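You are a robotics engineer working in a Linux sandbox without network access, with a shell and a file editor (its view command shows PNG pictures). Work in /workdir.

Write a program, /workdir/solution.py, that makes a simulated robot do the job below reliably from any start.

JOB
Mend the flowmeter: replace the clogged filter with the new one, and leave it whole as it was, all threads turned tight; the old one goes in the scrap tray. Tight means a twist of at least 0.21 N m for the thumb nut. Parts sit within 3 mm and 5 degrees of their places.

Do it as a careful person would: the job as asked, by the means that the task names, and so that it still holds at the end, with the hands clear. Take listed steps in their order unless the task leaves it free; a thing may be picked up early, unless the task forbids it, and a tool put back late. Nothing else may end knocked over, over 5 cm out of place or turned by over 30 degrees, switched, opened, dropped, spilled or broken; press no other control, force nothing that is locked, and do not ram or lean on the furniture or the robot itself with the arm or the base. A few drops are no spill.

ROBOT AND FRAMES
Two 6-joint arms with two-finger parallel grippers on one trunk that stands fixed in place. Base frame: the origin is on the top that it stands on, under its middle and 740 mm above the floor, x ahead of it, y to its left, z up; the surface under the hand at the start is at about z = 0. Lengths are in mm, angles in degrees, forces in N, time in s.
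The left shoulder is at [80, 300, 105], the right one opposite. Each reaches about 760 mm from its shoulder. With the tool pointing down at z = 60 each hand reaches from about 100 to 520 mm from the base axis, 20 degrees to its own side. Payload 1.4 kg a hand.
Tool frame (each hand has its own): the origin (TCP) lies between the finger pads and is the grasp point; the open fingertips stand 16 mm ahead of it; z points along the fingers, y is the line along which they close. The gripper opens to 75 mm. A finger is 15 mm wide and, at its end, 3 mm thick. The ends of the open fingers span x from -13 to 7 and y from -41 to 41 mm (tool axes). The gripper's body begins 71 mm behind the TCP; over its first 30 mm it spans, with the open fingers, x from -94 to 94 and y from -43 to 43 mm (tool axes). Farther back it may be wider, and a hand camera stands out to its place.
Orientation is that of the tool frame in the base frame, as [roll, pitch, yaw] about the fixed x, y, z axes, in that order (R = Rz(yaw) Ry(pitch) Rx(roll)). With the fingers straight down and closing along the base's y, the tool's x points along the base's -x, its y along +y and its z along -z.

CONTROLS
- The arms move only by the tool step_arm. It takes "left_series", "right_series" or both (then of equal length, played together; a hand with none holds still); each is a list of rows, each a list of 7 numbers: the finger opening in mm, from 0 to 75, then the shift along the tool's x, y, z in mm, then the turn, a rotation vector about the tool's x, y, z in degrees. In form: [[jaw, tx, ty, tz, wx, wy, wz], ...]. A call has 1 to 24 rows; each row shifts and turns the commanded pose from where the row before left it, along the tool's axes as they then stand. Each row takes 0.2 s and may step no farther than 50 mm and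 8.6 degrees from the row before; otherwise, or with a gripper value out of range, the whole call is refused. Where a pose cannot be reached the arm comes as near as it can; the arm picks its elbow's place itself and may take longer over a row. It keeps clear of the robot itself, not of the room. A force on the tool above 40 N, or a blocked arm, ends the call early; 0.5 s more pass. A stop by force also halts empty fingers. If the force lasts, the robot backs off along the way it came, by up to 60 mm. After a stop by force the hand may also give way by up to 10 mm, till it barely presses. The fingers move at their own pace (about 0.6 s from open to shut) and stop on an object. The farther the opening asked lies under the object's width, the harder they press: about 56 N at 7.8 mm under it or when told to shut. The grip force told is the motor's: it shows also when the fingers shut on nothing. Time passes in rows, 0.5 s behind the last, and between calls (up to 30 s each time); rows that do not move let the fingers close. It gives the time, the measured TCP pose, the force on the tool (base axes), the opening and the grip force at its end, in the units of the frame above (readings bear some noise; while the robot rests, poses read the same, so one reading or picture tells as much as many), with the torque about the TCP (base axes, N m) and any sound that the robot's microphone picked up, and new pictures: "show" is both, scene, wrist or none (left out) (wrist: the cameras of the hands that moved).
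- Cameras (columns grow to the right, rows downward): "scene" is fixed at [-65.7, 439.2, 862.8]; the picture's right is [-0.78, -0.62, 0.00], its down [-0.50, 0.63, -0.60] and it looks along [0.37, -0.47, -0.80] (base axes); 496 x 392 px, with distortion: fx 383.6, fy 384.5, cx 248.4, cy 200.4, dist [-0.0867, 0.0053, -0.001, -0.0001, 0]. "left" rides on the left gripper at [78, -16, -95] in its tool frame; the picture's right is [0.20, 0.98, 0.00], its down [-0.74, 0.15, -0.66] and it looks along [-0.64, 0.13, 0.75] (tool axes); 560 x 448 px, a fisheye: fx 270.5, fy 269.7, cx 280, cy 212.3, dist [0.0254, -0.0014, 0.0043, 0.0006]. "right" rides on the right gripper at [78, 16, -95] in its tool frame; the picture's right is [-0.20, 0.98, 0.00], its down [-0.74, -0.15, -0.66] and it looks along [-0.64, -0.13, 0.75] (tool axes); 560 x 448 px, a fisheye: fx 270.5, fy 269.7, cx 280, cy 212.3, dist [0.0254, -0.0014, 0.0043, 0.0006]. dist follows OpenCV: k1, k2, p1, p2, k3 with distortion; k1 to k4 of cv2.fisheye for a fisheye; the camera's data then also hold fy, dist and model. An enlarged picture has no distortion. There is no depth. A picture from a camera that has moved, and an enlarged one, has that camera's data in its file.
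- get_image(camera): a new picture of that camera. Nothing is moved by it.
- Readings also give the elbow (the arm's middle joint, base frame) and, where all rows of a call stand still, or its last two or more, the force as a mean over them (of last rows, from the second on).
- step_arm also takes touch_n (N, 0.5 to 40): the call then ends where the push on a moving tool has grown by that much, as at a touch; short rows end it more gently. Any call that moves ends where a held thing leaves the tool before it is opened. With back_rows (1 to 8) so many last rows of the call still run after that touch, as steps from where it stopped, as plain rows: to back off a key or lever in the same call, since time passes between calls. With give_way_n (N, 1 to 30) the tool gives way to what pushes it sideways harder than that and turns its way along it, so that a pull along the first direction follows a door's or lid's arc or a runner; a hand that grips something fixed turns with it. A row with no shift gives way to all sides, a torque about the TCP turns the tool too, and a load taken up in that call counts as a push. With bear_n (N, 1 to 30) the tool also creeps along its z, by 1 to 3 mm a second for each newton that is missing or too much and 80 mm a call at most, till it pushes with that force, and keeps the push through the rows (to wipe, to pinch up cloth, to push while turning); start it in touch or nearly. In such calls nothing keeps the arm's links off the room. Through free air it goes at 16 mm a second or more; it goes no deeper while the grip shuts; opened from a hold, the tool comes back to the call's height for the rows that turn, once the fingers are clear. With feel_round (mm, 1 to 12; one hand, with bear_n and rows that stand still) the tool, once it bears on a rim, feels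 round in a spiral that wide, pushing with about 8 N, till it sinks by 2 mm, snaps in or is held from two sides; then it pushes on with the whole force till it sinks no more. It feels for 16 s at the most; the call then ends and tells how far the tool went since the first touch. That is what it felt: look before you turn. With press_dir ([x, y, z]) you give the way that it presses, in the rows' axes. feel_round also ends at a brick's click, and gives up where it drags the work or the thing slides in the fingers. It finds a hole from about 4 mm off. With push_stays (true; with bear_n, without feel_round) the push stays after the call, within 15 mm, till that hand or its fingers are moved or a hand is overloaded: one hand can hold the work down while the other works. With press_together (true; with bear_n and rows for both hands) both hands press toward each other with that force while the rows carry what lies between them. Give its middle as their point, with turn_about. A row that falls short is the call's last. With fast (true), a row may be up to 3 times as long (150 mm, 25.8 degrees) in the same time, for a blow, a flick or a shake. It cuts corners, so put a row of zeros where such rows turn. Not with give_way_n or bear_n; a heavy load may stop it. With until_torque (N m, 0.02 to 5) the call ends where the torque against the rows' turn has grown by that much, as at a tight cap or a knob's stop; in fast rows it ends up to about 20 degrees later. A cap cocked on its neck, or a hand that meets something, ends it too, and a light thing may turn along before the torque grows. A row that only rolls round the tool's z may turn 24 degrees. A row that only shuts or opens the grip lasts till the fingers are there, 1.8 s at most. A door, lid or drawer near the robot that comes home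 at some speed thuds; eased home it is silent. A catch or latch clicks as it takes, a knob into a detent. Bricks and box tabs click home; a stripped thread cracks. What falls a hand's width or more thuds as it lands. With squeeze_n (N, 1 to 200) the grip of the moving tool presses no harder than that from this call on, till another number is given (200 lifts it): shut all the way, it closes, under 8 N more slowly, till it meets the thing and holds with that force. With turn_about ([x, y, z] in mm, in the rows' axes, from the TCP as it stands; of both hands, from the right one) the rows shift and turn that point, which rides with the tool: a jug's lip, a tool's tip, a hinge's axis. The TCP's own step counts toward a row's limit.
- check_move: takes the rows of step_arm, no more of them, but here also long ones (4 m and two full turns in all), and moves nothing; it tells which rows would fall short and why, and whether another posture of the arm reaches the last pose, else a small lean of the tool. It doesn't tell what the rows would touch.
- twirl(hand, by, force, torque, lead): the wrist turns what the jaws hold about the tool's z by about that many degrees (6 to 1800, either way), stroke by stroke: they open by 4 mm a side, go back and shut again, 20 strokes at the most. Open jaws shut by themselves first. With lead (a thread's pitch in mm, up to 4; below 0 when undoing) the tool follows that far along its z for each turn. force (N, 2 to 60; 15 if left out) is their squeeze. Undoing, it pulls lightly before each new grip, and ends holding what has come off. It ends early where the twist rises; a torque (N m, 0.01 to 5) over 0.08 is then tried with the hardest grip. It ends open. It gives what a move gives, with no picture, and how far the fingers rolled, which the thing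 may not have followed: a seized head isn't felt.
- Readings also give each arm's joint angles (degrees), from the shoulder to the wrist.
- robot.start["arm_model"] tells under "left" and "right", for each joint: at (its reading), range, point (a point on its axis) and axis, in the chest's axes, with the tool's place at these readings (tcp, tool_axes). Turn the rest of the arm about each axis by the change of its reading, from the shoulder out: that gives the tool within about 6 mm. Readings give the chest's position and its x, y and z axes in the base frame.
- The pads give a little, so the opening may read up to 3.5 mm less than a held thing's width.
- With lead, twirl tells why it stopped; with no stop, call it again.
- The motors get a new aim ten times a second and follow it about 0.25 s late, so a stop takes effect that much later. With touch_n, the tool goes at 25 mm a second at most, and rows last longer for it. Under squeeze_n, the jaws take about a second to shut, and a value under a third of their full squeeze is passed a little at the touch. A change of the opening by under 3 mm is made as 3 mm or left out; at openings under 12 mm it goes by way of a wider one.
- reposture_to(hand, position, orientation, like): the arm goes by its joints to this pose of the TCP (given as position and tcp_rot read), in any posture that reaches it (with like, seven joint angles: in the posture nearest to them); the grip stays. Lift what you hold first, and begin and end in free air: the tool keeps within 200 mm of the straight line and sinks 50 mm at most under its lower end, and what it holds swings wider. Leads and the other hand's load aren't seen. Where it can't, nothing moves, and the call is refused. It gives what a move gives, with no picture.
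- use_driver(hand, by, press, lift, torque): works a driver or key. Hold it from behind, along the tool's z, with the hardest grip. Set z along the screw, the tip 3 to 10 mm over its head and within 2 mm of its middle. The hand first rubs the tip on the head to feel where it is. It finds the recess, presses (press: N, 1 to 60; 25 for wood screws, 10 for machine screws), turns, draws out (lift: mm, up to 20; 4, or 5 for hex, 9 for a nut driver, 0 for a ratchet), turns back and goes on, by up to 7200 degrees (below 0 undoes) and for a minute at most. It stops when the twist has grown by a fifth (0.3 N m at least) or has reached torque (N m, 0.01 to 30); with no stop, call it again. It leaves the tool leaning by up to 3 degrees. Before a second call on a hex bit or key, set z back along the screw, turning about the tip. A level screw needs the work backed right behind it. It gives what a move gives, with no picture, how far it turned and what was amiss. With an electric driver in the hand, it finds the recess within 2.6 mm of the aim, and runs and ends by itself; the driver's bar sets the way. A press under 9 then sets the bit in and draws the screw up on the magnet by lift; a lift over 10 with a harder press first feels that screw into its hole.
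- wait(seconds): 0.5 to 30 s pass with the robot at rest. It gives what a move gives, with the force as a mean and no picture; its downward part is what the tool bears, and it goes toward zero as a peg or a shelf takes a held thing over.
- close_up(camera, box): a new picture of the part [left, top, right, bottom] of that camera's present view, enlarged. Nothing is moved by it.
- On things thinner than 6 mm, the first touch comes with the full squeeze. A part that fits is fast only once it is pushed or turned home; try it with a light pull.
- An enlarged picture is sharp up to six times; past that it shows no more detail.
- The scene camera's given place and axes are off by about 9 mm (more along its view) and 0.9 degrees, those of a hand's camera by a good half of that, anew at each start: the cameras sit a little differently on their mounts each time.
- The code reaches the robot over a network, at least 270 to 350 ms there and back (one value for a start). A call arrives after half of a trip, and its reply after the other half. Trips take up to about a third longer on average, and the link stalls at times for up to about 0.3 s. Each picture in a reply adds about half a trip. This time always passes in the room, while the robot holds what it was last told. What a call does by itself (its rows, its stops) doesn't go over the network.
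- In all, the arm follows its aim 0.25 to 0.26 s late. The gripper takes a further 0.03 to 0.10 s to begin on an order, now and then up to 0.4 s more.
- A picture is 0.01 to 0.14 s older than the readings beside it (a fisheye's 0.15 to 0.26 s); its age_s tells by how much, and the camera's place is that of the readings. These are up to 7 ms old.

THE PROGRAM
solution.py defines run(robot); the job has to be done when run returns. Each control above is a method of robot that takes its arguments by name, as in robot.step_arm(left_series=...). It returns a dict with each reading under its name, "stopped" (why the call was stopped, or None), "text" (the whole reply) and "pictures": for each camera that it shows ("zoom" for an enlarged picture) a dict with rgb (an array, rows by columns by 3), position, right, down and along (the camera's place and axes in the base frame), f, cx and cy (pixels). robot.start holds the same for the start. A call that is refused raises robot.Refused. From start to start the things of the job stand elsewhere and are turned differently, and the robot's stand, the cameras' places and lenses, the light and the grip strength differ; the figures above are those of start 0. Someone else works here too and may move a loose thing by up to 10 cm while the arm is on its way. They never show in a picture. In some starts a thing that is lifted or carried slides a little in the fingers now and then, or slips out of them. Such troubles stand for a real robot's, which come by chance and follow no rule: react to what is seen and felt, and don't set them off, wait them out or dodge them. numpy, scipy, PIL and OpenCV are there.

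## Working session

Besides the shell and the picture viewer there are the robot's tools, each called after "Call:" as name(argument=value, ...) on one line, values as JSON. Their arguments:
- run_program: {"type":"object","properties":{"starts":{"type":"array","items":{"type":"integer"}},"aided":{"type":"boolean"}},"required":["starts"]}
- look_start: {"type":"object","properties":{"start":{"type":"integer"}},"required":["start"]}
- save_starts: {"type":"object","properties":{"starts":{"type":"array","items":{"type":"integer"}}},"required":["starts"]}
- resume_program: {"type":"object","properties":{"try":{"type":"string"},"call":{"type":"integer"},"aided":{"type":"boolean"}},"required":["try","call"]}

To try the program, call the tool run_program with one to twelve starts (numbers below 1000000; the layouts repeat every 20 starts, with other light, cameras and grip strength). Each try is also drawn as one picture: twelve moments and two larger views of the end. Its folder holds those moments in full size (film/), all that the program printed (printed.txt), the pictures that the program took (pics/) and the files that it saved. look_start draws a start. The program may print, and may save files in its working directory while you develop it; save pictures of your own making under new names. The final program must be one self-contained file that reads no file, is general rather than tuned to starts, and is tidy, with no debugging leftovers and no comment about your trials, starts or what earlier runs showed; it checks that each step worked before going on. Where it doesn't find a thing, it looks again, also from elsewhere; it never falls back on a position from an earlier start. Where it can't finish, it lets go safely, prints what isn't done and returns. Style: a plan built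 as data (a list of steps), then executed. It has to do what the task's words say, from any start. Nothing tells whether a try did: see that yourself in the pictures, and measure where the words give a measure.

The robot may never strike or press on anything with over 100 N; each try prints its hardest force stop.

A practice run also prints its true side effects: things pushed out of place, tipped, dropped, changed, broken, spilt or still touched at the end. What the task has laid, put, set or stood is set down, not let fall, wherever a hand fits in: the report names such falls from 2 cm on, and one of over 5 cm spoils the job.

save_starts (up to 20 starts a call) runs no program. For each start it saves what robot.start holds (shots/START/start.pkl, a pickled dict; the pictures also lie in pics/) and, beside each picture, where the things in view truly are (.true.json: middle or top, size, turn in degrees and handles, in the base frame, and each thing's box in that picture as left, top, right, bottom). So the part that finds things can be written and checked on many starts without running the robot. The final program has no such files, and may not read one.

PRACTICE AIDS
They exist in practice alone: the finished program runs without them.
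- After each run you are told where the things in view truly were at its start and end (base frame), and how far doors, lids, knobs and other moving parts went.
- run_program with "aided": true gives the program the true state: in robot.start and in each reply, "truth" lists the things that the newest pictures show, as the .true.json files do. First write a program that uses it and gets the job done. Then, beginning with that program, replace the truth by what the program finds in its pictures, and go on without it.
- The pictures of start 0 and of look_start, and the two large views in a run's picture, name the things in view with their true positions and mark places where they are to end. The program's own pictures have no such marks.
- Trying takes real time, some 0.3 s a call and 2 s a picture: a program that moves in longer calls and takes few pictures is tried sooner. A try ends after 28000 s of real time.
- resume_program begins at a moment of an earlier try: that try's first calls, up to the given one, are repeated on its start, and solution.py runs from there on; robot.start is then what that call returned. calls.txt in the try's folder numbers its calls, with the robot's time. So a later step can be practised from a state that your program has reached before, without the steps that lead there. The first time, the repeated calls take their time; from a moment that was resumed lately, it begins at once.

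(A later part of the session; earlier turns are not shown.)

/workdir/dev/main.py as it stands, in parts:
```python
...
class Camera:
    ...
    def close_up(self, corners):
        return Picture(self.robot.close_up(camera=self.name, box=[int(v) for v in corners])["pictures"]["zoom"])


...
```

```bash
cd /workdir; n=$(grep -n "held back" runs/034_start62/trace.txt | head -1 | cut -d: -f1); sed -n "$((n-22)),$((n+60))p" runs/034_start62/trace.txt | grep -v "allows\|use$\|look_at_meter True" | cut -c1-170
```

```text
 949.5   sight thumb nut 3 left True #281 share 0.93 n 56 P0 [ 33.2 -57.3  55.7] 31.7 err[ 0.2 -0.3 -0.4] yaw -15.0 tilt 0
 949.5  take flow straightener
 949.5   best left [ 15.  -34.8   0.7]
 962.8   grip (60,) 60.3 0.0
 964.9   travel left [ -0.8  -0.3 124.3] off [1.2 0.2 0.9] lag [-0.   0.3 -0.3  0.   0.1 -0.1]
 966.4   sight flow straightener left True #283 share 0.95 n 322 P0 [-0.4  0.4 73.5] 0.0 err[ 0.6 -0.6 -0.5] yaw 1.0 tilt 0
 972.6   slide [-0.4  0.4 85.5] off [-0.4  0.7 -1.1] F [-0.2, 0.1, -0.6]
 972.6   ease_down [-0.4  0.4 85.5] off [-0.4  0.7 -1.1]
 974.5   grip (0, 20) 47.1 17.5
 975.9   slide [-0.4  0.4 96.5] off [ 0.2  0.5 -3.7] F [-0.2, 0.0, 0.1]
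 977.2   slide [ -0.4   0.4 103.2] off [ 1.6  0.1 -3.2] F [0.3, 0.4, -0.8]
 977.2  put
 978.6   check_hold True #284 share 0.93 n 327 [ 1.1  0.6 90.1] lean 0.2 yaw 0.0 hold [ 4.2  0.1 25.7] err[1.1 0.6 0.1] yaw 1.0 tilt 0
 978.6   !! INJECTED DROP flow straightener [ 0.6  0.6 94.1] lean 0 row 0 of 1
 982.5   grip (0,) 46.2 59.6
 986.8   travel left [  0.1 204.9  27. ] off [ 1.3 -1.7  4.8] lag [ 0.   0.   0.5 -0.4 -0.1  0. ]
 988.3   check_hold False #288 share 0.21 n 68 [  1.5 203.3  21.9] lean 0.4 yaw 35.2 hold [ 4.2  0.1 25.7] err[ 2.4  1.3 21.9] yaw 37.0 tilt 1
 995.0   slide [  0.1 204.9  14. ] off [ 0.9 -1.4 11.8] F [-4.8, -1.2, 28.3]
 996.0   slide [  0.1 204.9  14. ] off [ 1.3 -1.3 11.5] F [-7.2, -1.3, 27.7]
 997.1   slide [  0.1 204.9  14. ] off [-0.4 -0.9  9.7] F [-5.9, -1.0, 31.6]
 997.1   EXC ease_down Failed('the left hand is held back')
 997.1   EXC put Failed('the left hand is held back')
 997.1  recover
 997.1   put
 998.5    check_hold False #292 share 0.20 n 61 [  0.3 203.9  13.8] lean 1.1 yaw 35.5 hold [ 4.2  0.1 25.7] err[-1.   2.  13.8] yaw 38.0 tilt 0
1005.1    travel left [ -0.4   0.2 104.5] off [ 3.  33.6 -7.2] lag [-0.9  1.7 -0.4 -1.7  2.6 -0.4]
1006.6    check_hold False #297 share 0.22 n 73 [ 3.1 39.7 87.2] lean 7.1 yaw 2.2 hold [ 4.2  0.1 25.7] err[ 1.9 -5.4 20.1] yaw 5.0 tilt 9
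1010.0    slide [ -0.4   0.2 100.3] off [ 3.5 33.6 -2.1] F [-0.2, 10.5, 2.5]
1011.2    slide [ -0.4   0.2 100.3] off [ 3.5 32.2 -1. ] F [1.9, 9.9, 5.5]
1012.3    slide [ -0.4   0.2 100.3] off [ 3.2 31.3 -0.7] F [3.6, 11.9, 5.8]
1016.5    slide [-0.4  0.2 91.5] off [ 2.3 31.5  4.3] F [2.4, 12.4, 7.2]
1017.6    slide [-0.4  0.2 91.5] off [ 2.5 31.5  3.6] F [3.3, 12.1, 7.5]
1018.7    slide [-0.4  0.2 91.5] off [ 2.4 31.5  3.2] F [2.2, 13.4, 5.7]
1018.7    EXC ease_down Failed('the left hand is held back')
1018.7    EXC put Failed('the left hand is held back')
1018.7   EXC recover Failed('the left hand is held back')
1018.7  recover
1018.7   put
1020.1    check_hold False #301 share 0.21 n 71 [ 3.  36.2 85. ] lean 9.7 yaw 2.0 hold [ 4.2  0.1 25.7] err[ 2.3 -8.6 19.7] yaw 5.0 tilt 12
1024.0    travel left [ -0.4   0.2 104.5] off [ 2.3 29.2 -1.7] lag [-2.9  1.3 -0.6 -4.   4.  -3.4]
1025.4    check_hold False #306 share 0.19 n 64 [ 2.9 36.2 93.2] lean 10.0 yaw 1.9 hold [ 4.2  0.1 25.7] err[ 2.3 -5.7 19.9] yaw 5.0 tilt 13
1028.5    slide [ -0.4   0.2 102.4] off [ 2.8 30.9  1.4] F [1.7, 12.9, 4.9]
1029.7    slide [ -0.4   0.2 102.4] off [ 2.8 30.9  1.5] F [2.3, 13.0, 4.0]
1030.8    slide [ -0.4   0.2 102.4] off [ 3.  31.1  1.4] F [2.3, 11.3, 3.4]
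1035.0    slide [-0.4  0.2 91.5] off [ 2.  33.2  4.3] F [4.6, 11.0, 7.7]
1036.1    slide [-0.4  0.2 91.5] off [ 2. 33.  4.] F [2.8, 11.4, 7.7]
1037.1    slide [-0.4  0.2 91.5] off [ 2.  33.   3.8] F [2.0, 12.0, 5.5]
1037.1    EXC ease_down Failed('the left hand is held back')
1037.1    EXC put Failed('the left hand is held back')
1037.1   EXC recover Failed('the left hand is held back')
1037.1  drop_out
1038.8   !! step_arm stopped in row 2 (left hand): the force on the tool changed by as much as was asked; the commanded pose now lies on the row's line, as far along as t
1038.8   let_go flow straightener
1039.8    grip (60,) 60.3 0.1
1047.2  travel left [-176.4  401.2  171.9] off [ -2.5  -8.7 -18.4] lag [ 0.3  0.2 -2.7  2.  -1.   0.6]
1047.2  free_spot [ -5. 205.   0.] 0.0
1047.2  locate flow straightener
1047.2   best left [-20]
1054.3   travel left [ -0.4   0.4 137.5] off [ 5.6 -3.2 11.1] lag [ 0.   0.3 -1.8  2.  -1.4  0.9]
1055.7   sight flow straightener left False #308 share 0.16 n 48 P0
1055.7   spot flow straightener
1055.7   best left [40]
1062.3   travel left [ -0.4   0.4 137.5] off [ 3.2 -4.   6.1] lag [-0.   0.1 -1.   1.9 -1.7  0.9]
1063.7   sight flow straightener left False #310 share 0.17 n 52 P0
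1063.7   spot flow straightener
1063.7    sight flow straightener left True #311 share 0.92 n 156 P0 [-4.3 56.  54.7] 0.0 err[-0.3  1.  -1.3] yaw 15.0 tilt 0
1063.7   best left [20]
1069.3   travel left [ -4.3  56.  120. ] off [-1.5 -3.1 -2.1] lag [ 0.3 -0.  -1.   1.9 -1.5  1.4]
1070.8   sight flow straightener left True #313 share 0.94 n 315 P0 [-3.9 55.4 55.1] 0.0 err[ 0.1  0.4 -0.8] yaw 15.0 tilt 0
1070.8  lies_at thumb nut 1
1070.8   pattern 1.393
1070.8   sight thumb nut 1 left True #328 share 0.62 n 23 P180 [35.2 53.9 57.1] 45.6 err[-1.8  0.9  1. ] yaw 23.0 tilt 0
```

```bash
cd /workdir; sed -n "196,243p" runs/034_start56/trace.txt | cut -c1-190; grep -n "" runs/034_start56/calls.txt | awk '{print}' | grep -n " 53[0-9]\.\| 54[0-5]\." | cut -c1-250 | head -30
```

```text
 506.1     look_at_meter True #105 share 0.84 n 210 [-15.8  -5.   11.    1.7   0.   -2.1]
 510.8     travel right [ 23.6 -55.2 165. ] off [-1.3  0.9 -3.2] lag [ 0.1  0.1 -0.5  0.3 -0.1 -0.2]
 512.2     look_at_meter True #106 share 0.91 n 239 [-1.7  0.4  0.6 -0.1 -0.3 -0.1]
 519.8     travel right [-59.6   7.2 165. ] off [ 2.  -1.3 -2.2] lag [ 0.2 -0.2 -0.2  0.1 -0.   0. ]
 521.2     look_at_meter True #107 share 0.93 n 210 [-0.4  1.3  0.2 -0.2 -0.1 -0. ]
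 525.4     travel right [-18.6 -23.6 150. ] off [-2.   1.1 -0.9] lag [ 0.1 -0.2 -0.3  0.1 -0.1 -0.1]
 526.8     look_at_meter True #108 share 0.87 n 216 [0.5 0.3 0.3 0.  0.  0. ]
 526.8    best right None
 529.1    grip (40,) 40.0 0.0
 535.1    travel right [-155.9 -119.7   33.3] off [0.5 0.1 3.3] lag [ 0.1 -0.1 -0.1 -0.2 -0.1 -0.1]
 536.5    sight thumb nut 2 right True #109 share 0.85 n 155 P180 [-161.2 -116.6   -0.8] 141.2 err[-4.2  2.4 -0.9] yaw -77.0 tilt 180
 538.2    slide [-161.2 -116.6   35. ] off [ 1.3 -0.9 -1.3] F [1.2, 0.5, -0.4]
 542.8    slide [-161.2 -116.6    5.7] off [3.1 0.7 9.1] F [-6.0, 3.0, 20.4]
 543.8    slide [-161.2 -116.6    5.7] off [2.6 0.6 8.6] F [-5.5, 3.6, 24.3]
 544.8    slide [-161.2 -116.6    5.7] off [ 1.4 -0.8  6.5] F [-6.6, 3.8, 27.3]
 544.8    EXC ease_down Failed('the right hand is held back')
 544.8    EXC tip_over Failed('the right hand is held back')
 544.8   EXC stand_up Failed('the right hand is held back')
 544.8  recover
 547.2   synchronise [ 0.2 -0.3 -0.2  0.1  0.1  0.4]
 548.4   grip (75,) 74.9 0.1
 548.4  locate thumb nut 2
 548.4   use
 548.4   best right [80]
 552.4   travel right [-161.2 -116.6   45. ] off [-0.1  0.9  4.2] lag [ 0.1 -0.2  0.2 -0.1  0.1  0.2]
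 553.7   sight thumb nut 2 right True #110 share 0.86 n 146 P180 [-161.4 -115.4    0.3] 141.3 err[-4.4  3.6  0.2] yaw -77.0 tilt 180
 553.7  lies_at thumb nut 2
 553.7   sight thumb nut 2 right True #111 share 0.84 n 143 P180 [-161.4 -115.4    0.2] 141.3 err[-4.4  3.6  0.1] yaw -77.0 tilt 180
 553.7   locate thumb nut 2
 553.7    use
 553.7    best right [80]
 557.8    travel right [-161.4 -115.4   46. ] off [0.2 0.2 2.9] lag [ 0.1  0.2  0.1  0.   0.  -0.1]
 559.1    sight thumb nut 2 right True #112 share 0.85 n 145 P180 [-161.5 -115.7    0.1] 141.3 err[-4.5  3.3  0. ] yaw -77.0 tilt 180
 559.1  stand_up thumb nut 2
 570.9   travel right [-191.8 -594.   172.6] off [1.5 0.5 0.2] lag [ 0.  -0.3 -0.2  0.2  0.1  0. ]
 570.9   tipping_site [-160. -115.    0.] 142.0
 570.9   tip_over thumb nut 2
 570.9    use
 570.9    best right None
 573.1    grip (40,) 40.0 0.0
 582.3    travel right [-161.5 -115.7   32.9] off [ 0.7 -0.7  3.7] lag [ 0.1  0.1 -0.2  0.1  0.  -0.1]
 583.7    sight thumb nut 2 right True #113 share 0.85 n 159 P180 [-161.9 -115.9   -0.5] 142.2 err[-4.9  3.1 -0.6] yaw -77.0 tilt 180
 589.0    slide [-161.9 -115.9    6. ] off [ 0.7 -0.1  9.9] F [-4.2, 3.4, 20.4]
 590.0    slide [-161.9 -115.9    6. ] off [ 0.6 -0.2  9. ] F [-5.3, 2.9, 23.2]
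 591.0    slide [-161.9 -115.9    6. ] off [ 0.1 -1.1  7.6] F [-4.8, 4.4, 26.5]
 591.0    EXC ease_down Failed('the right hand is held back')
 591.0    EXC tip_over Failed('the right hand is held back')
 591.0   EXC stand_up Failed('the right hand is held back')
272:272:272 535.1 s step_arm
273:273:273 536.5 s wait
274:274:274 536.8 s close_up
275:275:275 538.2 s step_arm
276:276:276 539.6 s step_arm
277:277:277 540.6 s step_arm
278:278:278 541.8 s step_arm
279:279:279 542.8 s step_arm
280:280:280 543.8 s step_arm
281:281:281 544.8 s step_arm
```

```bash
cd /workdir; ls runs/034_start56 | head -30; ls runs/034_start56/film; cat runs/034_start56/*.txt | grep -i "start\b\|end" | head -5 | cut -c1-300; ls runs/034_start56/pics | wc -l
```

```text
calls.txt
film
film.png
fits.pkl
pics
printed.txt
solution.py
state_0.pkl
state_12.pkl
state_124.pkl
state_32.pkl
state_36.pkl
state_40.pkl
state_8.pkl
trace.txt
00_0s.png
01_34s.png
02_64s.png
03_100s.png
04_145s.png
05_209s.png
06_262s.png
07_374s.png
08_492s.png
09_602s.png
10_663s.png
11_744s.png
156
```

View /workdir/runs/034_start56/film.png

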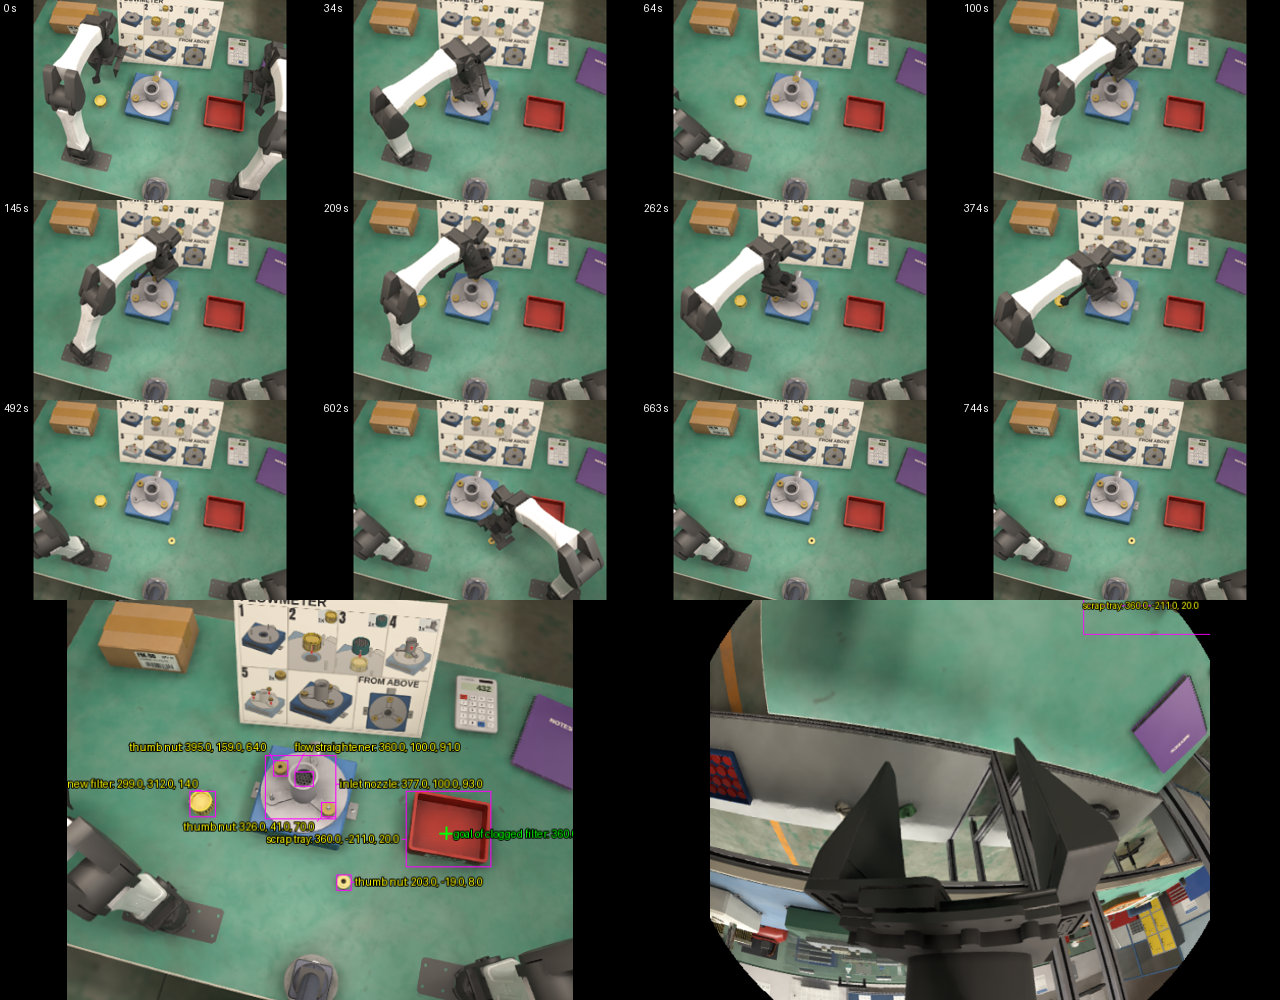

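```bash
cd /workdir; for f in runs/03[0-4]_start*/trace.txt; do awk -v f=$f '/tip_over/ && !/EXC/ {on=1; print f, $0} on && /best|sight|ease_down|slide|EXC/ {print "    ", substr($0,1,140)} /let_go|recover/ {on=0}' $f; done | grep -v "sight" | head -120
```

```text
runs/030_start25/trace.txt  339.4  tip_over thumb nut 1
      387.1   EXC tip_over TypeError("'NoneType' object is not iterable")
runs/030_start31/trace.txt  376.9  tip_over thumb nut 1
      376.9   EXC tip_over TypeError("'NoneType' object is not iterable")
runs/030_start32/trace.txt  334.0  tip_over thumb nut 1
      334.0   EXC tip_over TypeError("'NoneType' object is not iterable")
runs/031_start25/trace.txt  344.3  tip_over thumb nut 1
      391.7   best right None
      399.8   EXC tip_over Failed('the thumb nut 1 is no longer where it was')
runs/031_start31/trace.txt  425.9  tip_over thumb nut 1
      425.9   best left None
      437.6   ease_down [ 49.9 234.8   6.5] off [0.4 0.7 0.9]
      441.0   slide [ 49.9 234.8  17.5] off [-1.8  0.1 -6.4] F [0.1, 0.1, -2.2]
      442.2   slide [ 49.9 234.8  23.5] off [-0.9 -0.6 -6.3] F [-0.6, 0.2, -0.6]
      443.7   slide [ 49.9 234.8  29.5] off [-0.1 -1.  -2.5] F [0.0, 0.6, -1.4]
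      457.1    ease_down [ 51.3 233.2  21.3] off [-0.4 -0.1  0.7]
      458.5    slide [ 51.3 233.2  14.3] off [0.6 1.3 2.8] F [-0.1, -0.4, 0.3]
      459.5    slide [ 51.3 233.2  12.1] off [0.5 0.7 2.4] F [-1.0, -3.0, 0.5]
      460.5    slide [ 51.3 233.2   9.5] off [0.  1.  4.1] F [0.1, 0.4, 1.7]
      461.5    slide [ 51.3 233.2  12.6] off [0.5 0.4 1.6] F [-0.5, -1.3, -0.4]
runs/031_start31/trace.txt  517.6  tip_over thumb nut 1
      517.6   best left None
      530.2   ease_down [ 50.1 237.    9.3] off [0.1 0.5 0.1]
      533.7   slide [ 50.1 237.   20.3] off [-1.1 -0.1 -6. ] F [-0.1, -0.3, -1.0]
      534.9   slide [ 50.1 237.   26.3] off [-0.4  0.  -5.7] F [0.1, 0.1, -2.4]
      536.1   slide [ 50.1 237.   32.3] off [-0.4 -0.3 -1.5] F [0.4, -0.6, -1.5]
      549.2    ease_down [ 51.7 231.4  11.5] off [-0.1 -0.4  0.8]
      550.6    slide [ 51.7 231.4   4.5] off [0.9 0.  4.5] F [-2.0, -1.8, 1.6]
      551.6    slide [ 51.7 231.4   4. ] off [0.6 0.1 5.2] F [-0.1, 0.9, 1.4]
      552.6    slide [ 51.7 231.4   8.2] off [ 0.9 -0.   1.3] F [-1.7, -2.0, -1.1]
runs/031_start31/trace.txt  621.8   tip_over thumb nut 1
      621.8    best left None
      637.8    ease_down [ 49.6 235.7   6.4] off [0.4 0.2 0. ]
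      641.2    slide [ 49.6 235.7  17.4] off [-1.5  0.4 -5.5] F [0.2, -0.3, -2.0]
      642.5    slide [ 49.6 235.7  23.4] off [-1.4  0.6 -6.3] F [-0.3, 0.8, -1.0]
      643.9    slide [ 49.6 235.7  29.4] off [-0.3  1.2 -0.1] F [2.4, 0.1, -0.7]
      657.2     ease_down [ 51.1 232.8  17. ] off [-0.3  0.2  1.1]
      658.6     slide [ 51.1 232.8  10. ] off [-0.4  0.9  7.4] F [0.8, 4.2, 4.1]
      659.6     slide [ 51.1 232.8  16.3] off [-0.2  0.5  1.4] F [0.3, 1.0, 1.8]
runs/031_start31/trace.txt  668.2   tip_over thumb nut 1
      668.2    best left None
      680.0    ease_down [ 50.3 234.2   8.9] off [-0.6  0.2 -1. ]
      683.5    slide [ 50.3 234.2  19.9] off [ 1.7 -0.  -3.7] F [3.4, 0.4, -0.8]
      684.7    slide [ 50.3 234.2  25.9] off [-1.  -0.7 -5.5] F [-0.1, -0.2, -0.3]
      685.9    slide [ 50.3 234.2  31.9] off [ 1.   0.  -1.1] F [0.7, 0.2, -0.6]
      702.5     ease_down [ 52.3 230.7  13.1] off [0.5 0.4 2.1]
      703.9     slide [ 52.3 230.7   6.1] off [0.4 0.8 8.9] F [1.6, 3.4, 8.8]
      704.9     slide [ 52.3 230.7  14. ] off [ 0.5 -0.1  1.6] F [1.5, 1.1, 3.9]
runs/031_start32/trace.txt  332.6  tip_over thumb nut 1
      332.6   best left None
      346.8   ease_down [-20.6 258.3   7. ] off [ 0.3 -0.2  0.3]
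      350.2   slide [-20.6 258.3  18. ] off [-1.8 -0.1 -7.2] F [-0.4, -0.3, -1.5]
      351.4   slide [-20.6 258.3  24. ] off [-0.8  0.6 -7.8] F [-0.2, 0.7, -1.8]
      352.9   slide [-20.6 258.3  30. ] off [ 0.1 -1.1  0.5] F [-3.9, -0.2, -1.1]
      365.7    ease_down [-19.2 258.6  18.5] off [-0.1 -0.1  1.4]
      367.1    slide [-19.2 258.6  11.5] off [0.7 0.8 3.5] F [-0.7, 0.0, 1.2]
      368.1    slide [-19.2 258.6  10.1] off [0.8 0.6 5.1] F [0.5, 3.7, 1.7]
      369.1    slide [-19.2 258.6  14.2] off [0.8 0.3 1.1] F [-0.3, -0.5, -0.8]
runs/031_start32/trace.txt  425.5  tip_over thumb nut 1
      425.5   best left None
      439.2   ease_down [-23.4 258.8  10. ] off [ 0.2  0.3 -0.8]
      442.6   slide [-23.4 258.8  21. ] off [-0.9 -1.1 -5.4] F [0.8, -0.1, -0.4]
      443.8   slide [-23.4 258.8  27. ] off [-0.1 -0.7 -5.1] F [0.8, -0.6, -1.4]
      445.2   slide [-23.4 258.8  33. ] off [-1.4 -0.4 -1.8] F [-2.9, 0.4, -1.2]
      459.0    ease_down [-17.7 256.1  14.7] off [-0.1  0.5  0.8]
      460.4    slide [-17.7 256.1   7.7] off [0.1 0.3 7.1] F [-0.8, -1.1, 4.7]
      461.4    slide [-17.7 256.1  13.8] off [0.7 0.1 1.4] F [0.0, 1.2, 1.2]
runs/031_start32/trace.txt  523.2   tip_over thumb nut 1
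      523.2    best left None
      535.2    ease_down [-18.8 259.6   7. ] off [-0.   0.2  0.4]
      538.9    slide [-18.8 259.6  18. ] off [-0.7 -0.  -6.4] F [-0.1, 0.6, -0.9]
      540.1    slide [-18.8 259.6  24. ] off [-1.  -0.1 -6.6] F [-0.7, 0.5, -1.3]
      541.7    slide [-18.8 259.6  30. ] off [ 0.1 -0.8 -1.2] F [-4.2, 0.1, -1.5]
      555.5     ease_down [-18.6 257.5  18.4] off [-0.3  0.1  0.7]
      556.9     slide [-18.6 257.5  11.4] off [-0.4  0.1  7.2] F [-1.0, -0.8, 5.2]
      557.9     slide [-18.6 257.5  17.7] off [-0.3  0.1  1.6] F [-1.5, -0.5, 0.4]
runs/031_start32/trace.txt  566.5   tip_over thumb nut 1
      566.5    best left None
      578.1    ease_down [-20.5 259.8   9.7] off [-0.2 -0.3  0.6]
      581.6    slide [-20.5 259.8  20.7] off [-0.1 -0.9 -5.7] F [-2.7, 0.6, -0.5]
      582.8    slide [-20.5 259.8  26.7] off [-0.2 -0.2 -6.5] F [-2.7, -1.1, -1.7]
      584.2    slide [-20.5 259.8  32.7] off [-0.4  0.6 -2.5] F [-1.8, -1.5, -0.2]
      599.0     ease_down [-18.  256.5  13. ] off [ 0.8 -0.3  3.3]
      600.6     slide [-18.  256.5   6. ] off [0.6 0.9 9.8] F [0.0, 1.2, 9.6]
      603.0     slide [-18.  256.5  32. ] off [-0.3  0.1 -4.5] F [-0.5, -1.7, -1.4]
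      611.5     ease_down [-18.  256.5  13. ] off [ 0.  -0.   3.7]
      613.1     slide [-18.  256.5   6. ] off [ 1.   0.9 10.4] F [-0.2, 0.8, 10.4]
      615.5     slide [-18.  256.5  32. ] off [ 0.2  0.9 -3.8] F [-0.6, -0.4, -1.0]
      624.0     ease_down [-19.  256.9  13. ] off [0.2 1.1 3.7]
      625.7     slide [-19.  256.9   6. ] off [ 1.   0.7 10.1] F [-0.6, 0.9, 10.4]
      628.1     slide [-19.  256.9  32. ] off [ 0.   0.8 -4.1] F [0.4, -0.4, -1.0]
      636.6     ease_down [-17.  256.2  13. ] off [-0.2  1.1  3.7]
      638.2     slide [-17.  256.2   6. ] off [-0.   1.1  9.6] F [-1.4, 3.2, 10.7]
      640.7     slide [-17.  256.2  32. ] off [-0.5  1.4 -3. ] F [0.8, 2.4, -1.2]
      640.7     EXC put Failed('the thumb nut 1 does not go down to its place')
      640.7    EXC tip_over Failed('the thumb nut 1 does not go down to its place')
      640.7   EXC stand_up Failed('the thumb nut 1 does not go down to its place')
runs/032_start25/trace.txt 1685.2   tip_over flow straightener
     1696.0    best right None
     1715.0    ease_down [ 112.9 -259.2   11.6] off [2.  1.1 0.2]
     1718.5    slide [ 112.9 -259.2   22.6] off [ 1.1 -1.1 -2.1] F [3.8, 0.8, 0.0]
     1720.0    slide [ 112.9 -259.2   28.6] off [-0.6 -2.7 -3.7] F [-3.5, -0.6, -1.1]
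     1721.3    slide [ 112.9 -259.2   34.6] off [ 0.4 -0.4 -2.6] F [2.1, -1.3, -1.0]
     1738.1     ease_down [ 118.  -267.9   30.4] off [0.3 0.5 0.4]
     1739.7     slide [ 118.  -267.9   23.4] off [ 0.7 -1.4  2.1] F [2.1, 3.1, 1.2]
     1740.7     slide [ 118.  -267.9   20.5] off [-0.1 -2.2  4.4] F [-1.5, -1.7, 2.1]
     1741.8     slide [ 118.  -267.9   23.9] off [ 0.8 -3.1  1.4] F [1.7, 1.6, 0.1]
runs/032_start25/trace.txt 1750.5   tip_over flow straightener
     1750.5    best right None
     1761.0    ease_down [ 106.2 -269.1   20. ] off [-0.  -0.5  0.6]
     1764.7    slide [ 106.2 -269.1   31. ] off [-1.   0.3 -4.8] F [-0.5, 0.6, -1.1]
     1766.8    slide [ 106.2 -269.1   37. ] off [-2.1  0.7 -2.9] F [-2.1, -1.3, -1.4]
     1768.0    slide [ 106.2 -269.1   43. ] off [ 1.   0.1 -3.5] F [1.7, -0.1, 0.7]
     1782.3     ease_down [ 116.6 -264.8   28.6] off [ 0.2 -0.1 -0.3]
     1783.7     slide [ 116.6 -264.8   21.6] off [-0.2  0.5  3.5] F [1.4, 1.2, 1.8]
     1784.8     slide [ 116.6 -264.8   20.1] off [-0.3 -0.7  4.3] F [-0.5, -1.9, 1.2]
     1785.8     slide [ 116.6 -264.8   23.4] off [-0.  -1.1  1.8] F [-0.5, -0.4, -0.1]
runs/032_start26/trace.txt  850.4   tip_over thumb nut 3
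      850.4    best right None
      867.1    ease_down [  49.8 -418.4   -1.6] off [-0.  -0.8 -0.4]
```

```bash
cd /workdir; cp solution.py dev/sol_inject2.py; cat > solution.py <<'E'
import sys; sys.path.insert(0,'/workdir/dev')
from w import *
def run(robot):
    print(robot.start['text'])
    r=robot.close_up(camera='scene',box=[200,150,400,330])
    r=robot.get_image(camera='right')
    r=robot.get_image(camera='scene')
E
```

```text
(no output)
```

Call:
resume_program(try="034_start56", call=281, aided=true)

```text
start 56: the program ran to its end; ended at 546 s after 3 calls; force stops 0; side effects: fm scrap is still touched; picture: runs/035_start56/film.png
truly, at the start (base frame, mm): new filter middle [299.0, 312.0, 14.0], turned -57.0 degrees; flow straightener middle [360.0, 100.0, 91.0], turned -90.0 degrees; inlet nozzle middle [377.0, 100.0, 93.0], turned -90.0 degrees; thumb nut middle [428.0, 100.0, 70.0], turned -90.0 degrees; thumb nut middle [326.0, 159.0, 70.0], turned -90.0 degrees; thumb nut middle [326.0, 41.0, 70.0], turned -90.0 degrees; scrap top [360.0, -210.0, 4.0], turned -88.0 degrees; scrap tray middle [360.0, -210.0, 20.0], turned -88.0 degrees; notebook middle [640.0, -430.0, 7.0], turned -104.0 degrees; leaflet middle [637.0, 97.0, 133.0], turned -82.0 degrees; calculator middle [690.0, -240.0, 10.0], turned -84.0 degrees; carton middle [680.0, 570.0, 40.0], turned -85.0 degrees
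truly, at the end (base frame, mm): new filter middle [299.0, 312.0, 14.0], turned -57.0 degrees; flow straightener middle [360.0, 100.0, 91.0], turned -90.0 degrees; inlet nozzle middle [377.0, 100.0, 93.0], turned -90.0 degrees; thumb nut middle [395.0, 159.0, 64.0], turned -134.0 degrees; thumb nut middle [203.0, -19.0, 8.0], turned -167.0 degrees; thumb nut middle [326.0, 41.0, 70.0], turned -90.0 degrees; scrap tray middle [360.0, -210.0, 20.0], turned -88.0 degrees; leaflet middle [637.0, 97.0, 133.0], turned -82.0 degrees
time_s: 544.8
left_position: [174.0, 487.6, 187.2]
left_tcp_rot: [180.0, 5.2, -117.4]
left_wrist_force: [0.2, -0.2, -0.2]
left_torque: [0.02, -0.01, 0.02]
left_finger_gap: 39.4
left_grasp_force: 0.0
left_joint angles: [-59.1, -5.0, 0.0, 94.4, 85.4, 90.4, 3.5]
left_elbow: [59.3, 298.0, 367.9]
right_position: [212.1, -28.1, 28.9]
right_tcp_rot: [178.5, 44.7, -41.9]
right_wrist_force: [-6.8, 4.4, 26.7]
right_torque: [-2.9, -3.0, -0.26]
right_finger_gap: 40.0
right_grasp_force: 0.0
right_joint angles: [44.9, 14.9, 0.0, 114.4, 56.0, 45.5, -96.0]
right_elbow: [122.0, -238.0, 359.9]
right joints allow a turn about the tool's z of: [230.0, -10.0]
chest position: [0.0, -0.0, 105.0]
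chest axes: [[1.0, 0.0, 0.0003], [0.0, 1.0, -0.0001], [-0.0003, 0.0001, 1.0]]
```

```bash
cd /workdir; F='allows\|use$\|look_at_meter True\|pattern'; cat runs/034_start58/printed.txt; n=$(grep -n "Refused" runs/034_start58/trace.txt | head -1 | cut -d: -f1); sed -n "$((n-14)),$((n+14))p" runs/034_start58/trace.txt | grep -v "$F" | cut -c1-200; echo ======; cat runs/034_start55/printed.txt; n=$(grep -n "INJECT" runs/034_start55/trace.txt | head -1 | cut -d: -f1); grep -n "INJECT\|!! step" runs/034_start55/trace.txt | cut -c1-140
```

```text
Trouble: the thumb nut 1 slipped from the fingers
Trouble: the thumb nut 2 slipped from the fingers
Trouble: the thumb nut 2 does not come off
Trouble: the clogged filter slipped from the fingers
Trouble: row 1 steps farther than a row can; nothing moved
Trouble: the inlet nozzle is no longer where it was
done t=2297
1269.9   ease_down [-0.2  0.6 60.7] off [-0.2  0.5 -1.2]
1271.6   grip (0, 20) 47.3 16.7
1273.0   slide [-0.2  0.6 71.7] off [ 1.2  0.  -1.4] F [-0.3, -1.6, -1.8]
1274.0   slide [-0.2  0.6 75.7] off [1.  0.7 0.2] F [-1.6, -3.0, -0.6]
1275.1   slide [-0.2  0.6 79.7] off [0.6 0.3 1.5] F [-0.8, -0.7, -0.2]
1275.1  locate scrap tray
1275.1   best right [0]
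1281.4   travel right [  -9.1 -309.   118.5] off [1.2 1.3 1.4] lag [-0.2 -0.5  0.3  0.1 -0.1  0. ]
1282.8   sight scrap tray right True #482 share 0.98 n 131 P0 [  -9.6 -309.9   -1.9] -95.2 err[-4.6 -4.9 -1.9] yaw -5.0 tilt 0
1282.8  put
1282.8   check_hold True #483 share 0.88 n 249 [ -12.3 -309.1  113.2] lean 20.0 yaw -39.2 hold [ 5.8  0.1 22.9] err[-3.9 -3.5 -1. ] yaw -38.0 tilt 19
1282.8   !! INJECTED DROP clogged filter [  -9.6 -309.9   21. ] lean 0 row 4 of 6
1288.9   grip (0,) 45.4 51.1
1288.9   EXC move Refused('row 1 steps farther than a row can; nothing moved')
1288.9   EXC travel Refused('row 1 steps farther than a row can; nothing moved')
1288.9   EXC put Refused('row 1 steps farther than a row can; nothing moved')
1288.9  recover
1288.9   put
1290.7    check_hold True #487 share 0.14 n 35 [  -5.  -307.3   10.1] lean 4.7 yaw -38.0 hold [ 2.3  1.3 36.4] err[-6.6 -5.2  3.6] yaw -58.0 tilt 5
1298.6    travel right [-1.9 -2.4 93.3] off [-1.6 -1.2  6.7] lag [-0.1 -0.1 -0.1  0.1  0.1 -0.1]
1300.0    check_hold True #492 share 0.53 n 131 [ 1.   2.8 72.7] lean 4.6 yaw -0.2 hold [ 0.7  1.3 43.8] err[ 0.4  0.9 -1.7] yaw -21.0 tilt 2
1306.5    slide [-3.2 -3.9 87.5] off [ 0.5  0.  -2.4] F [4.1, 6.5, 2.1]
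1307.6    slide [-3.2 -3.9 87.5] off [-0.7  0.5 -1.5] F [-0.3, 0.2, -0.1]
1308.6    slide [-3.2 -3.9 87.5] off [0.4 0.8 4.4] F [-0.5, -1.5, -1.3]
1308.6    ease_down [-3.2 -3.9 87.5] off [0.4 0.8 4.4]
1310.3    slide [-3.2 -3.9 80.5] off [ 0.   0.1 -1.8] F [2.3, 1.6, 0.6]
1311.7    slide [-3.2 -3.9 73.7] off [ 0.7 -0.3  4.4] F [0.4, 1.8, 2.2]
======
Trouble: the thumb nut 1 slipped from the fingers
Trouble: the thumb nut 1 slipped from the fingers
Trouble: the thumb nut 2 slipped from the fingers
Trouble: the left arm was stopped: stopped in row 2 (left hand): the force on the tool passed its limit at 43 N (the readings are from after the stop); the commanded pose is now the measured one
Trouble: the left arm was stopped: stopped in row 2 (left hand): the force on the tool passed its limit at 44 N (the readings are from after the stop); the commanded pose is now the measured one
Trouble: the thumb nut 3 slipped from the fingers
done t=2265
73: 218.3   !! INJECTED DROP thumb nut 1 [ 69.6  -0.1 105.1] lean 0 row 0 of 1
120: 276.9   !! INJECTED DROP thumb nut 1 [ 198.5 -120.3   28.1] lean 0 row 0 of 6
218: 510.1   !! INJECTED DROP thumb nut 2 [-33.7  58.8 110. ] lean 0 row 0 of 3
256: 566.4   !! step_arm stopped in row 8 (left hand): the held thing left the tool; the commanded pose is now the measured one ["left joint
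260: 576.2   !! step_arm stopped in row 6 (left hand): the held thing left the tool; the commanded pose is now the measured one ["left joint
575:1195.2   !! step_arm stopped in row 2 (left hand): the force on the tool passed its limit at 43 N (the readings are from after the stop)
637:1271.9   !! step_arm stopped in row 2 (left hand): the force on the tool passed its limit at 44 N (the readings are from after the stop)
678:1313.5   !! INJECTED DROP thumb nut 3 [  6.3 -56.9  75.4] lean 0 row 0 of 1
978:1826.0   !! step_arm stopped in row 7 (left hand): the held thing left the tool; the commanded pose is now the measured one ["left joint
1050:2026.8   !! step_arm stopped in row 6 (left hand): the held thing left the tool; the commanded pose is now the measured one ["left join
1121:2235.0   !! step_arm stopped in row 7 (left hand): the held thing left the tool; the commanded pose is now the measured one ["left join
```

```bash
cd /workdir; F='allows\|use$\|look_at_meter True\|pattern'; sed -n "540,660p" runs/034_start55/trace.txt | grep -v "$F" | cut -c1-165
```

```text
1101.1  stand_up new filter
1101.1  take new filter
1112.5    travel left [-130.8  302.1  168.5] off [-1.  -3.5 -0.8] lag [ 0.4  0.2 -0.4 -0.1  0.   0.3]
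1113.6    grip (75,) 75.0 0.1
1115.3    travel right [-118.3 -698.9  175. ] off [-1.5  0.6 -0.2] lag [-0.1 -0.3  0.6 -0.4  0.  -0.2]
1115.3    calibrate_mount True #305 share 0.89 n 155
1125.0    travel right [-29.8 -63.3 175. ] off [ 1.3 -1.9  6. ] lag [ 0.1  0.2  0.4 -0.2  0.  -0.1]
1131.2    travel right [ 33.4 -49.9 165. ] off [-1.6  0.7 -2.7] lag [-0.  -0.1  0.7 -0.6  0.1 -0.2]
1140.7    travel right [-59.8  -4.8 165. ] off [4.5 0.1 1.4] lag [ 0.2 -0.5  1.4 -0.9  0.1  0.1]
1147.0    travel right [-12.9 -27.1 150. ] off [-1.6  0.1 -0.2] lag [ 0.1 -0.2  0.9 -0.5  0.1 -0.1]
1148.5   EXC best OutOfReach('neither hand can get there')
1148.5   EXC take OutOfReach('neither hand can get there')
1162.2  travel right [-135.6 -699.5  176.1] off [-1.8 -0.5 -1. ] lag [ 0.2 -0.2  0.8 -0.5 -0.1  0.2]
1168.8  travel right [ -87.8 -337.7  176.1] off [-0.5  1.6 -0.3] lag [ 0.2 -0.3  0.8 -0.4  0.1  0. ]
1170.2  free_spot [-20. 335.   0.] 0.0
1170.2  take new filter
1179.1    travel right [-135.6 -699.5  176.1] off [-0.5 -1.6 -0.3] lag [ 0.3 -0.4  0.9 -0.4  0.1  0.2]
1179.1   best left [-35.  -78.1 111.2]
1180.5   grip (60,) 60.0 0.1
1188.9   travel left [-167.2   -0.1   45.1] off [ 2.8 -0.5  1.3] lag [ 0.1  0.3 -0.2 -0.1  0.2  0.2]
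1190.3   sight new filter left True #311 share 1.00 n 153 P0 [-167.2    0.5    0.8] -0.0 err[-0.2  0.5  0.4] yaw 236.0 tilt 0
1195.2   !! step_arm stopped in row 2 (left hand): the force on the tool passed its limit at 43 N (the readings are from after the stop); the commanded pose is now t
1195.2   EXC move Failed('the left arm was stopped: stopped in row 2 (left hand): the force on the tool passed its limit at 43 N (the readings are from after the sto
1195.2   EXC slide Failed('the left arm was stopped: stopped in row 2 (left hand): the force on the tool passed its limit at 43 N (the readings are from after the st
1195.2   EXC ease_down Failed('the left arm was stopped: stopped in row 2 (left hand): the force on the tool passed its limit at 43 N (the readings are from after th
1195.2   EXC take Failed('the left arm was stopped: stopped in row 2 (left hand): the force on the tool passed its limit at 43 N (the readings are from after the sto
1195.2  recover
1197.7   synchronise [-0.1 -0.3 -0.3  0.4 -0.3 -0.1]
1199.0   grip (75,) 75.0 0.1
1199.0  lies_at thumb nut 1
1200.5   sight thumb nut 1 left False #312 share 0.38 n 36 P0
1200.5   locate thumb nut 1
1200.5    best left [-60]
1207.1    travel left [ 33.8  59.3 106.9] off [-2.2  1.2  0.3] lag [-0.   0.1 -0.4  0.1  0.1 -0.1]
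1208.6    sight thumb nut 1 left True #314 share 0.89 n 154 P0 [33.6 59.4 56.3] 57.9 err[-0.4  0.4  0.2] yaw 99.0 tilt 0
1208.6  lies_at thumb nut 2
1208.6   sight thumb nut 2 left True #316 share 0.86 n 95 P0 [-67.7  -0.6  56.1] 51.2 err[ 0.3  0.4 -0. ] yaw 106.0 tilt 0
1208.6  lies_at thumb nut 3
1208.6   sight thumb nut 3 left True #318 share 0.88 n 164 P0 [ 35.5 -59.2  56.4] 32.1 err[-0.5  0.8  0.3] yaw -7.0 tilt 0
1208.6  locate new filter
1208.6   best left [0]
1217.7   travel left [-167.2    0.5   58. ] off [ 1.2 -1.  -0.6] lag [-0.1  0.2 -0.3  0.2  0.  -0.3]
1219.1   sight new filter left True #319 share 1.00 n 156 P0 [-166.9   -0.1    0.7] -0.0 err[ 0.1 -0.1  0.3] yaw 236.0 tilt 0
1219.1  stand_up new filter
1219.1  take new filter
1230.5    travel left [-130.8  302.1  168.5] off [-0.  -4.  -0.9] lag [-0.1 -0.3 -0.2  0.3  0.1 -0.2]
1230.5   EXC best OutOfReach('neither hand can get there')
1230.5   EXC take OutOfReach('neither hand can get there')
1235.3  travel right [-135.6 -699.5  176.1] off [ 0.2 -1.2 -1. ] lag [ 0.3 -0.5  0.9 -0.3  0.   0.4]
1241.9  travel right [ -87.8 -337.7  176.1] off [-4.6 -4.4 -1.2] lag [ 0.3  0.2  0.1 -0.2  0.1  0.3]
1243.3  free_spot [-20. 335.   0.] 0.0
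1243.3  take new filter
1251.8    travel right [-135.6 -699.5  176.1] off [ 2.4 -3.5  0.2] lag [ 0.2 -0.2  0.5 -0.1  0.   0.4]
1251.8   best left [-35.  -78.  111.2]
1257.5   grip (60,) 60.0 0.0
1265.6   travel left [-166.9   -0.1   44.9] off [ 0.1 -1.6  4.1] lag [ 0.   0.1  0.1 -0.1  0.1 -0.1]
1267.1   sight new filter left True #320 share 1.00 n 154 P0 [-167.1    0.2    0.3] 0.0 err[-0.1  0.2 -0.1] yaw 236.0 tilt 0
1271.9   !! step_arm stopped in row 2 (left hand): the force on the tool passed its limit at 44 N (the readings are from after the stop); the commanded pose is now t
1271.9   EXC move Failed('the left arm was stopped: stopped in row 2 (left hand): the force on the tool passed its limit at 44 N (the readings are from after the sto
1271.9   EXC slide Failed('the left arm was stopped: stopped in row 2 (left hand): the force on the tool passed its limit at 44 N (the readings are from after the st
1271.9   EXC ease_down Failed('the left arm was stopped: stopped in row 2 (left hand): the force on the tool passed its limit at 44 N (the readings are from after th
1271.9   EXC take Failed('the left arm was stopped: stopped in row 2 (left hand): the force on the tool passed its limit at 44 N (the readings are from after the sto
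1271.9  recover
1274.6   synchronise [-0.2 -0.1 -0.4  0.4 -0.3 -0.3]
1275.9   grip (75,) 75.0 0.1
1275.9  lies_at thumb nut 1
1277.4   sight thumb nut 1 left True #321 share 0.92 n 89 P0 [33.4 58.7 56.3] 57.9 err[-0.6 -0.3  0.2] yaw 99.0 tilt 0
1277.4  lies_at thumb nut 2
1277.4   sight thumb nut 2 left True #322 share 0.89 n 77 P0 [-67.7  -0.9  55.9] 51.2 err[ 0.3  0.1 -0.2] yaw 106.0 tilt 0
1277.4  lies_at thumb nut 3
1277.4   sight thumb nut 3 left False #323 share 0.00 n 0 P0
1277.4   locate thumb nut 3
1277.4    best left [0]
1285.5    travel left [ 35.5 -59.2 102.2] off [-0.   0.8  3.1] lag [ 0.  -0.2 -0.1  0.2  0.  -0.2]
1286.9    sight thumb nut 3 left False #325 share 0.07 n 11 P0
1286.9    spot thumb nut 3
1286.9     sight thumb nut 3 left True #326 share 0.84 n 72 P0 [  5.7 -56.8  56.1] 32.1 err[ 0.7  0.2 -0. ] yaw 41.0 tilt 0
1286.9    best left [0]
```

```bash
cd /workdir; F='allows\|use$\|look_at_meter True\|pattern'; grep -n "new filter" runs/034_start55/trace.txt | grep sight | head -3 | cut -c1-150; sed -n "720,775p" runs/034_start55/trace.txt | grep -v "$F" | grep "best\|ease_down\|free_spot\|EXC\|take" | cut -c1-165; grep " 119[0-7]\.[0-9] s" runs/034_start55/calls.txt
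```

```text
28:  58.6   sight new filter scene True #12 share 1.00 n 97 P0 [-166.4    0.6   -0. ] -0.0 err[ 0.6  0.6 -0.4] yaw 236.0 tilt 0
539:1101.1   sight new filter left True #302 share 1.00 n 157 P0 [-167.2   -0.1    0.9] -0.0 err[-0.2 -0.1  0.5] yaw 236.0 tilt 0
574:1190.3   sight new filter left True #311 share 1.00 n 153 P0 [-167.2    0.5    0.8] -0.0 err[-0.2  0.5  0.4] yaw 236.0 tilt 0
1369.5   ease_down [ 33.2 -58.4  65.3] off [-0.5  0.5 -0.3]
1377.2   best left [0]
1385.3  take new filter
1396.4   EXC best OutOfReach('neither hand can get there')
1396.4   EXC take OutOfReach('neither hand can get there')
1409.3  free_spot [-20. 335.   0.] 0.0
1409.3  take new filter
1417.8   best left [ -35.  -113.1  111.2]
1435.3   ease_down [-166.6    1.    10.5] off [ 0.5 -0.3  0.9]
680 1190.3 s wait
681 1190.7 s close_up
682 1192.5 s step_arm
683 1193.8 s step_arm
684 1195.2 s step_arm
685 1196.6 s step_arm
686 1197.7 s reposture_to
```

Call:
resume_program(try="034_start55", call=684, aided=true)

```text
start 55: the program ran to its end; ended at 1197 s after 3 calls; force stops 1, the hardest at 43 N; side effects: none; picture: runs/036_start55/film.png
truly, at the start (base frame, mm): new filter middle [143.0, 200.0, 14.0], turned 146.0 degrees; flow straightener middle [310.0, 200.0, 91.0], turned -90.0 degrees; inlet nozzle middle [327.0, 200.0, 93.0], turned -90.0 degrees; thumb nut middle [378.0, 200.0, 70.0], turned -90.0 degrees; thumb nut middle [276.0, 259.0, 70.0], turned -90.0 degrees; thumb nut middle [276.0, 141.0, 70.0], turned -90.0 degrees; scrap top [192.0, -45.0, 4.0], turned -63.0 degrees; leaflet middle [626.0, 315.0, 133.0], turned -88.0 degrees; notebook middle [590.0, -330.0, 7.0], turned -104.0 degrees; calculator middle [640.0, -140.0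, 10.0], turned -84.0 degrees; scrap tray middle [192.0, -45.0, 20.0], turned -63.0 degrees; carton middle [630.0, 670.0, 40.0], turned -85.0 degrees
truly, at the end (base frame, mm): new filter middle [143.0, 200.0, 14.0], turned 146.0 degrees; flow straightener middle [339.0, -5.0, 17.0], turned -116.0 degrees; inlet nozzle middle [345.0, 443.0, 37.0], turned -42.0 degrees; thumb nut middle [344.0, 259.0, 64.0], turned 9.0 degrees; thumb nut middle [242.0, 199.0, 64.0], turned 16.0 degrees; thumb nut middle [346.0, 140.0, 64.0], turned -97.0 degrees; clogged filter middle [191.0, -47.0, 18.0], turned -138.0 degrees; scrap top [192.0, -45.0, 4.0], turned -63.0 degrees; scrap tray middle [192.0, -45.0, 20.0], turned -63.0 degrees
time_s: 1195.2
left_position: [148.6, 191.1, 60.0]
left_tcp_rot: [173.7, -35.1, 102.7]
left_wrist_force: [-0.1, -0.2, 1.1]
left_torque: [0.06, -0.01, -0.01]
left_finger_gap: 60.0
left_grasp_force: 0.1
left_joint angles: [67.5, 14.3, 0.0, 120.3, 79.2, 101.8, -8.1]
left_elbow: [93.1, 220.9, 360.8]
right_position: [182.3, -503.3, 192.8]
right_tcp_rot: [177.2, 7.4, 121.8]
right_wrist_force: [0.2, -1.5, -0.2]
right_torque: [0.01, 0.01, 0.01]
right_finger_gap: 75.0
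right_grasp_force: 0.0
right_joint angles: [-60.7, -2.7, 0.0, 90.9, 84.6, 86.9, -2.4]
right_elbow: [63.9, -306.2, 369.1]
left joints allow a turn about the tool's z of: [110.0, -130.0]
chest position: [-0.1, 0.2, 105.0]
chest axes: [[1.0, 0.0, 0.0], [0.0, 1.0, 0.0], [0.0, 0.0, 1.0]]
stops so far: 1, the hardest at 43 N
stopped in row 2 (left hand): the force on the tool passed its limit at 43 N (the readings are from after the stop); the commanded pose is now the measured one
```

View /workdir/runs/036_start55/film.png

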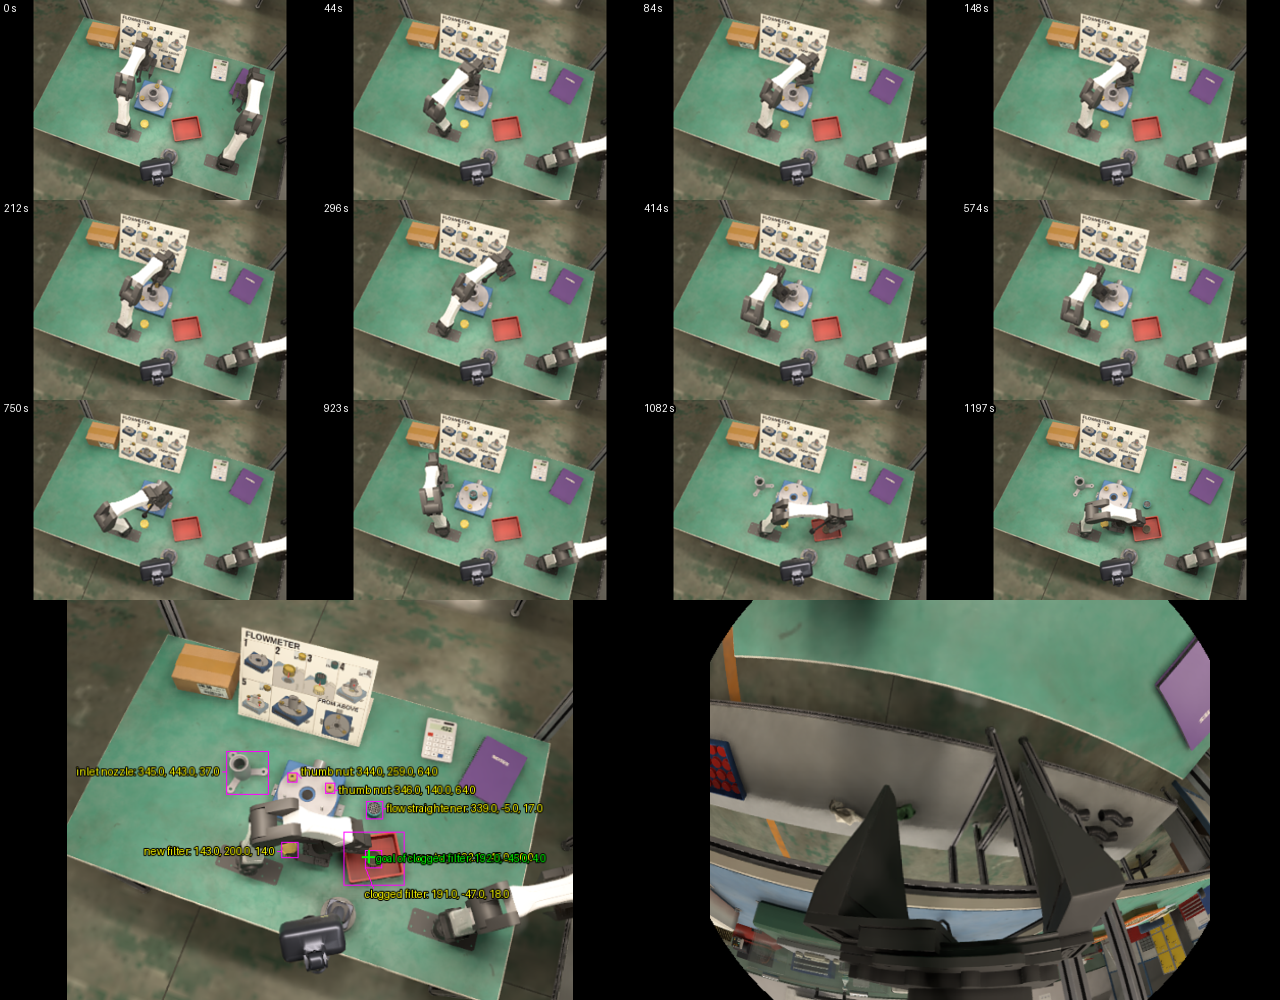

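```bash
cd /workdir; cat > solution.py <<'E'
import sys; sys.path.insert(0,'/workdir/dev')
from w import *
def run(robot):
    print(robot.start['text'])
    r=robot.get_image(camera='scene')
    r=robot.get_image(camera='left')
E
```

```text
(no output)
```

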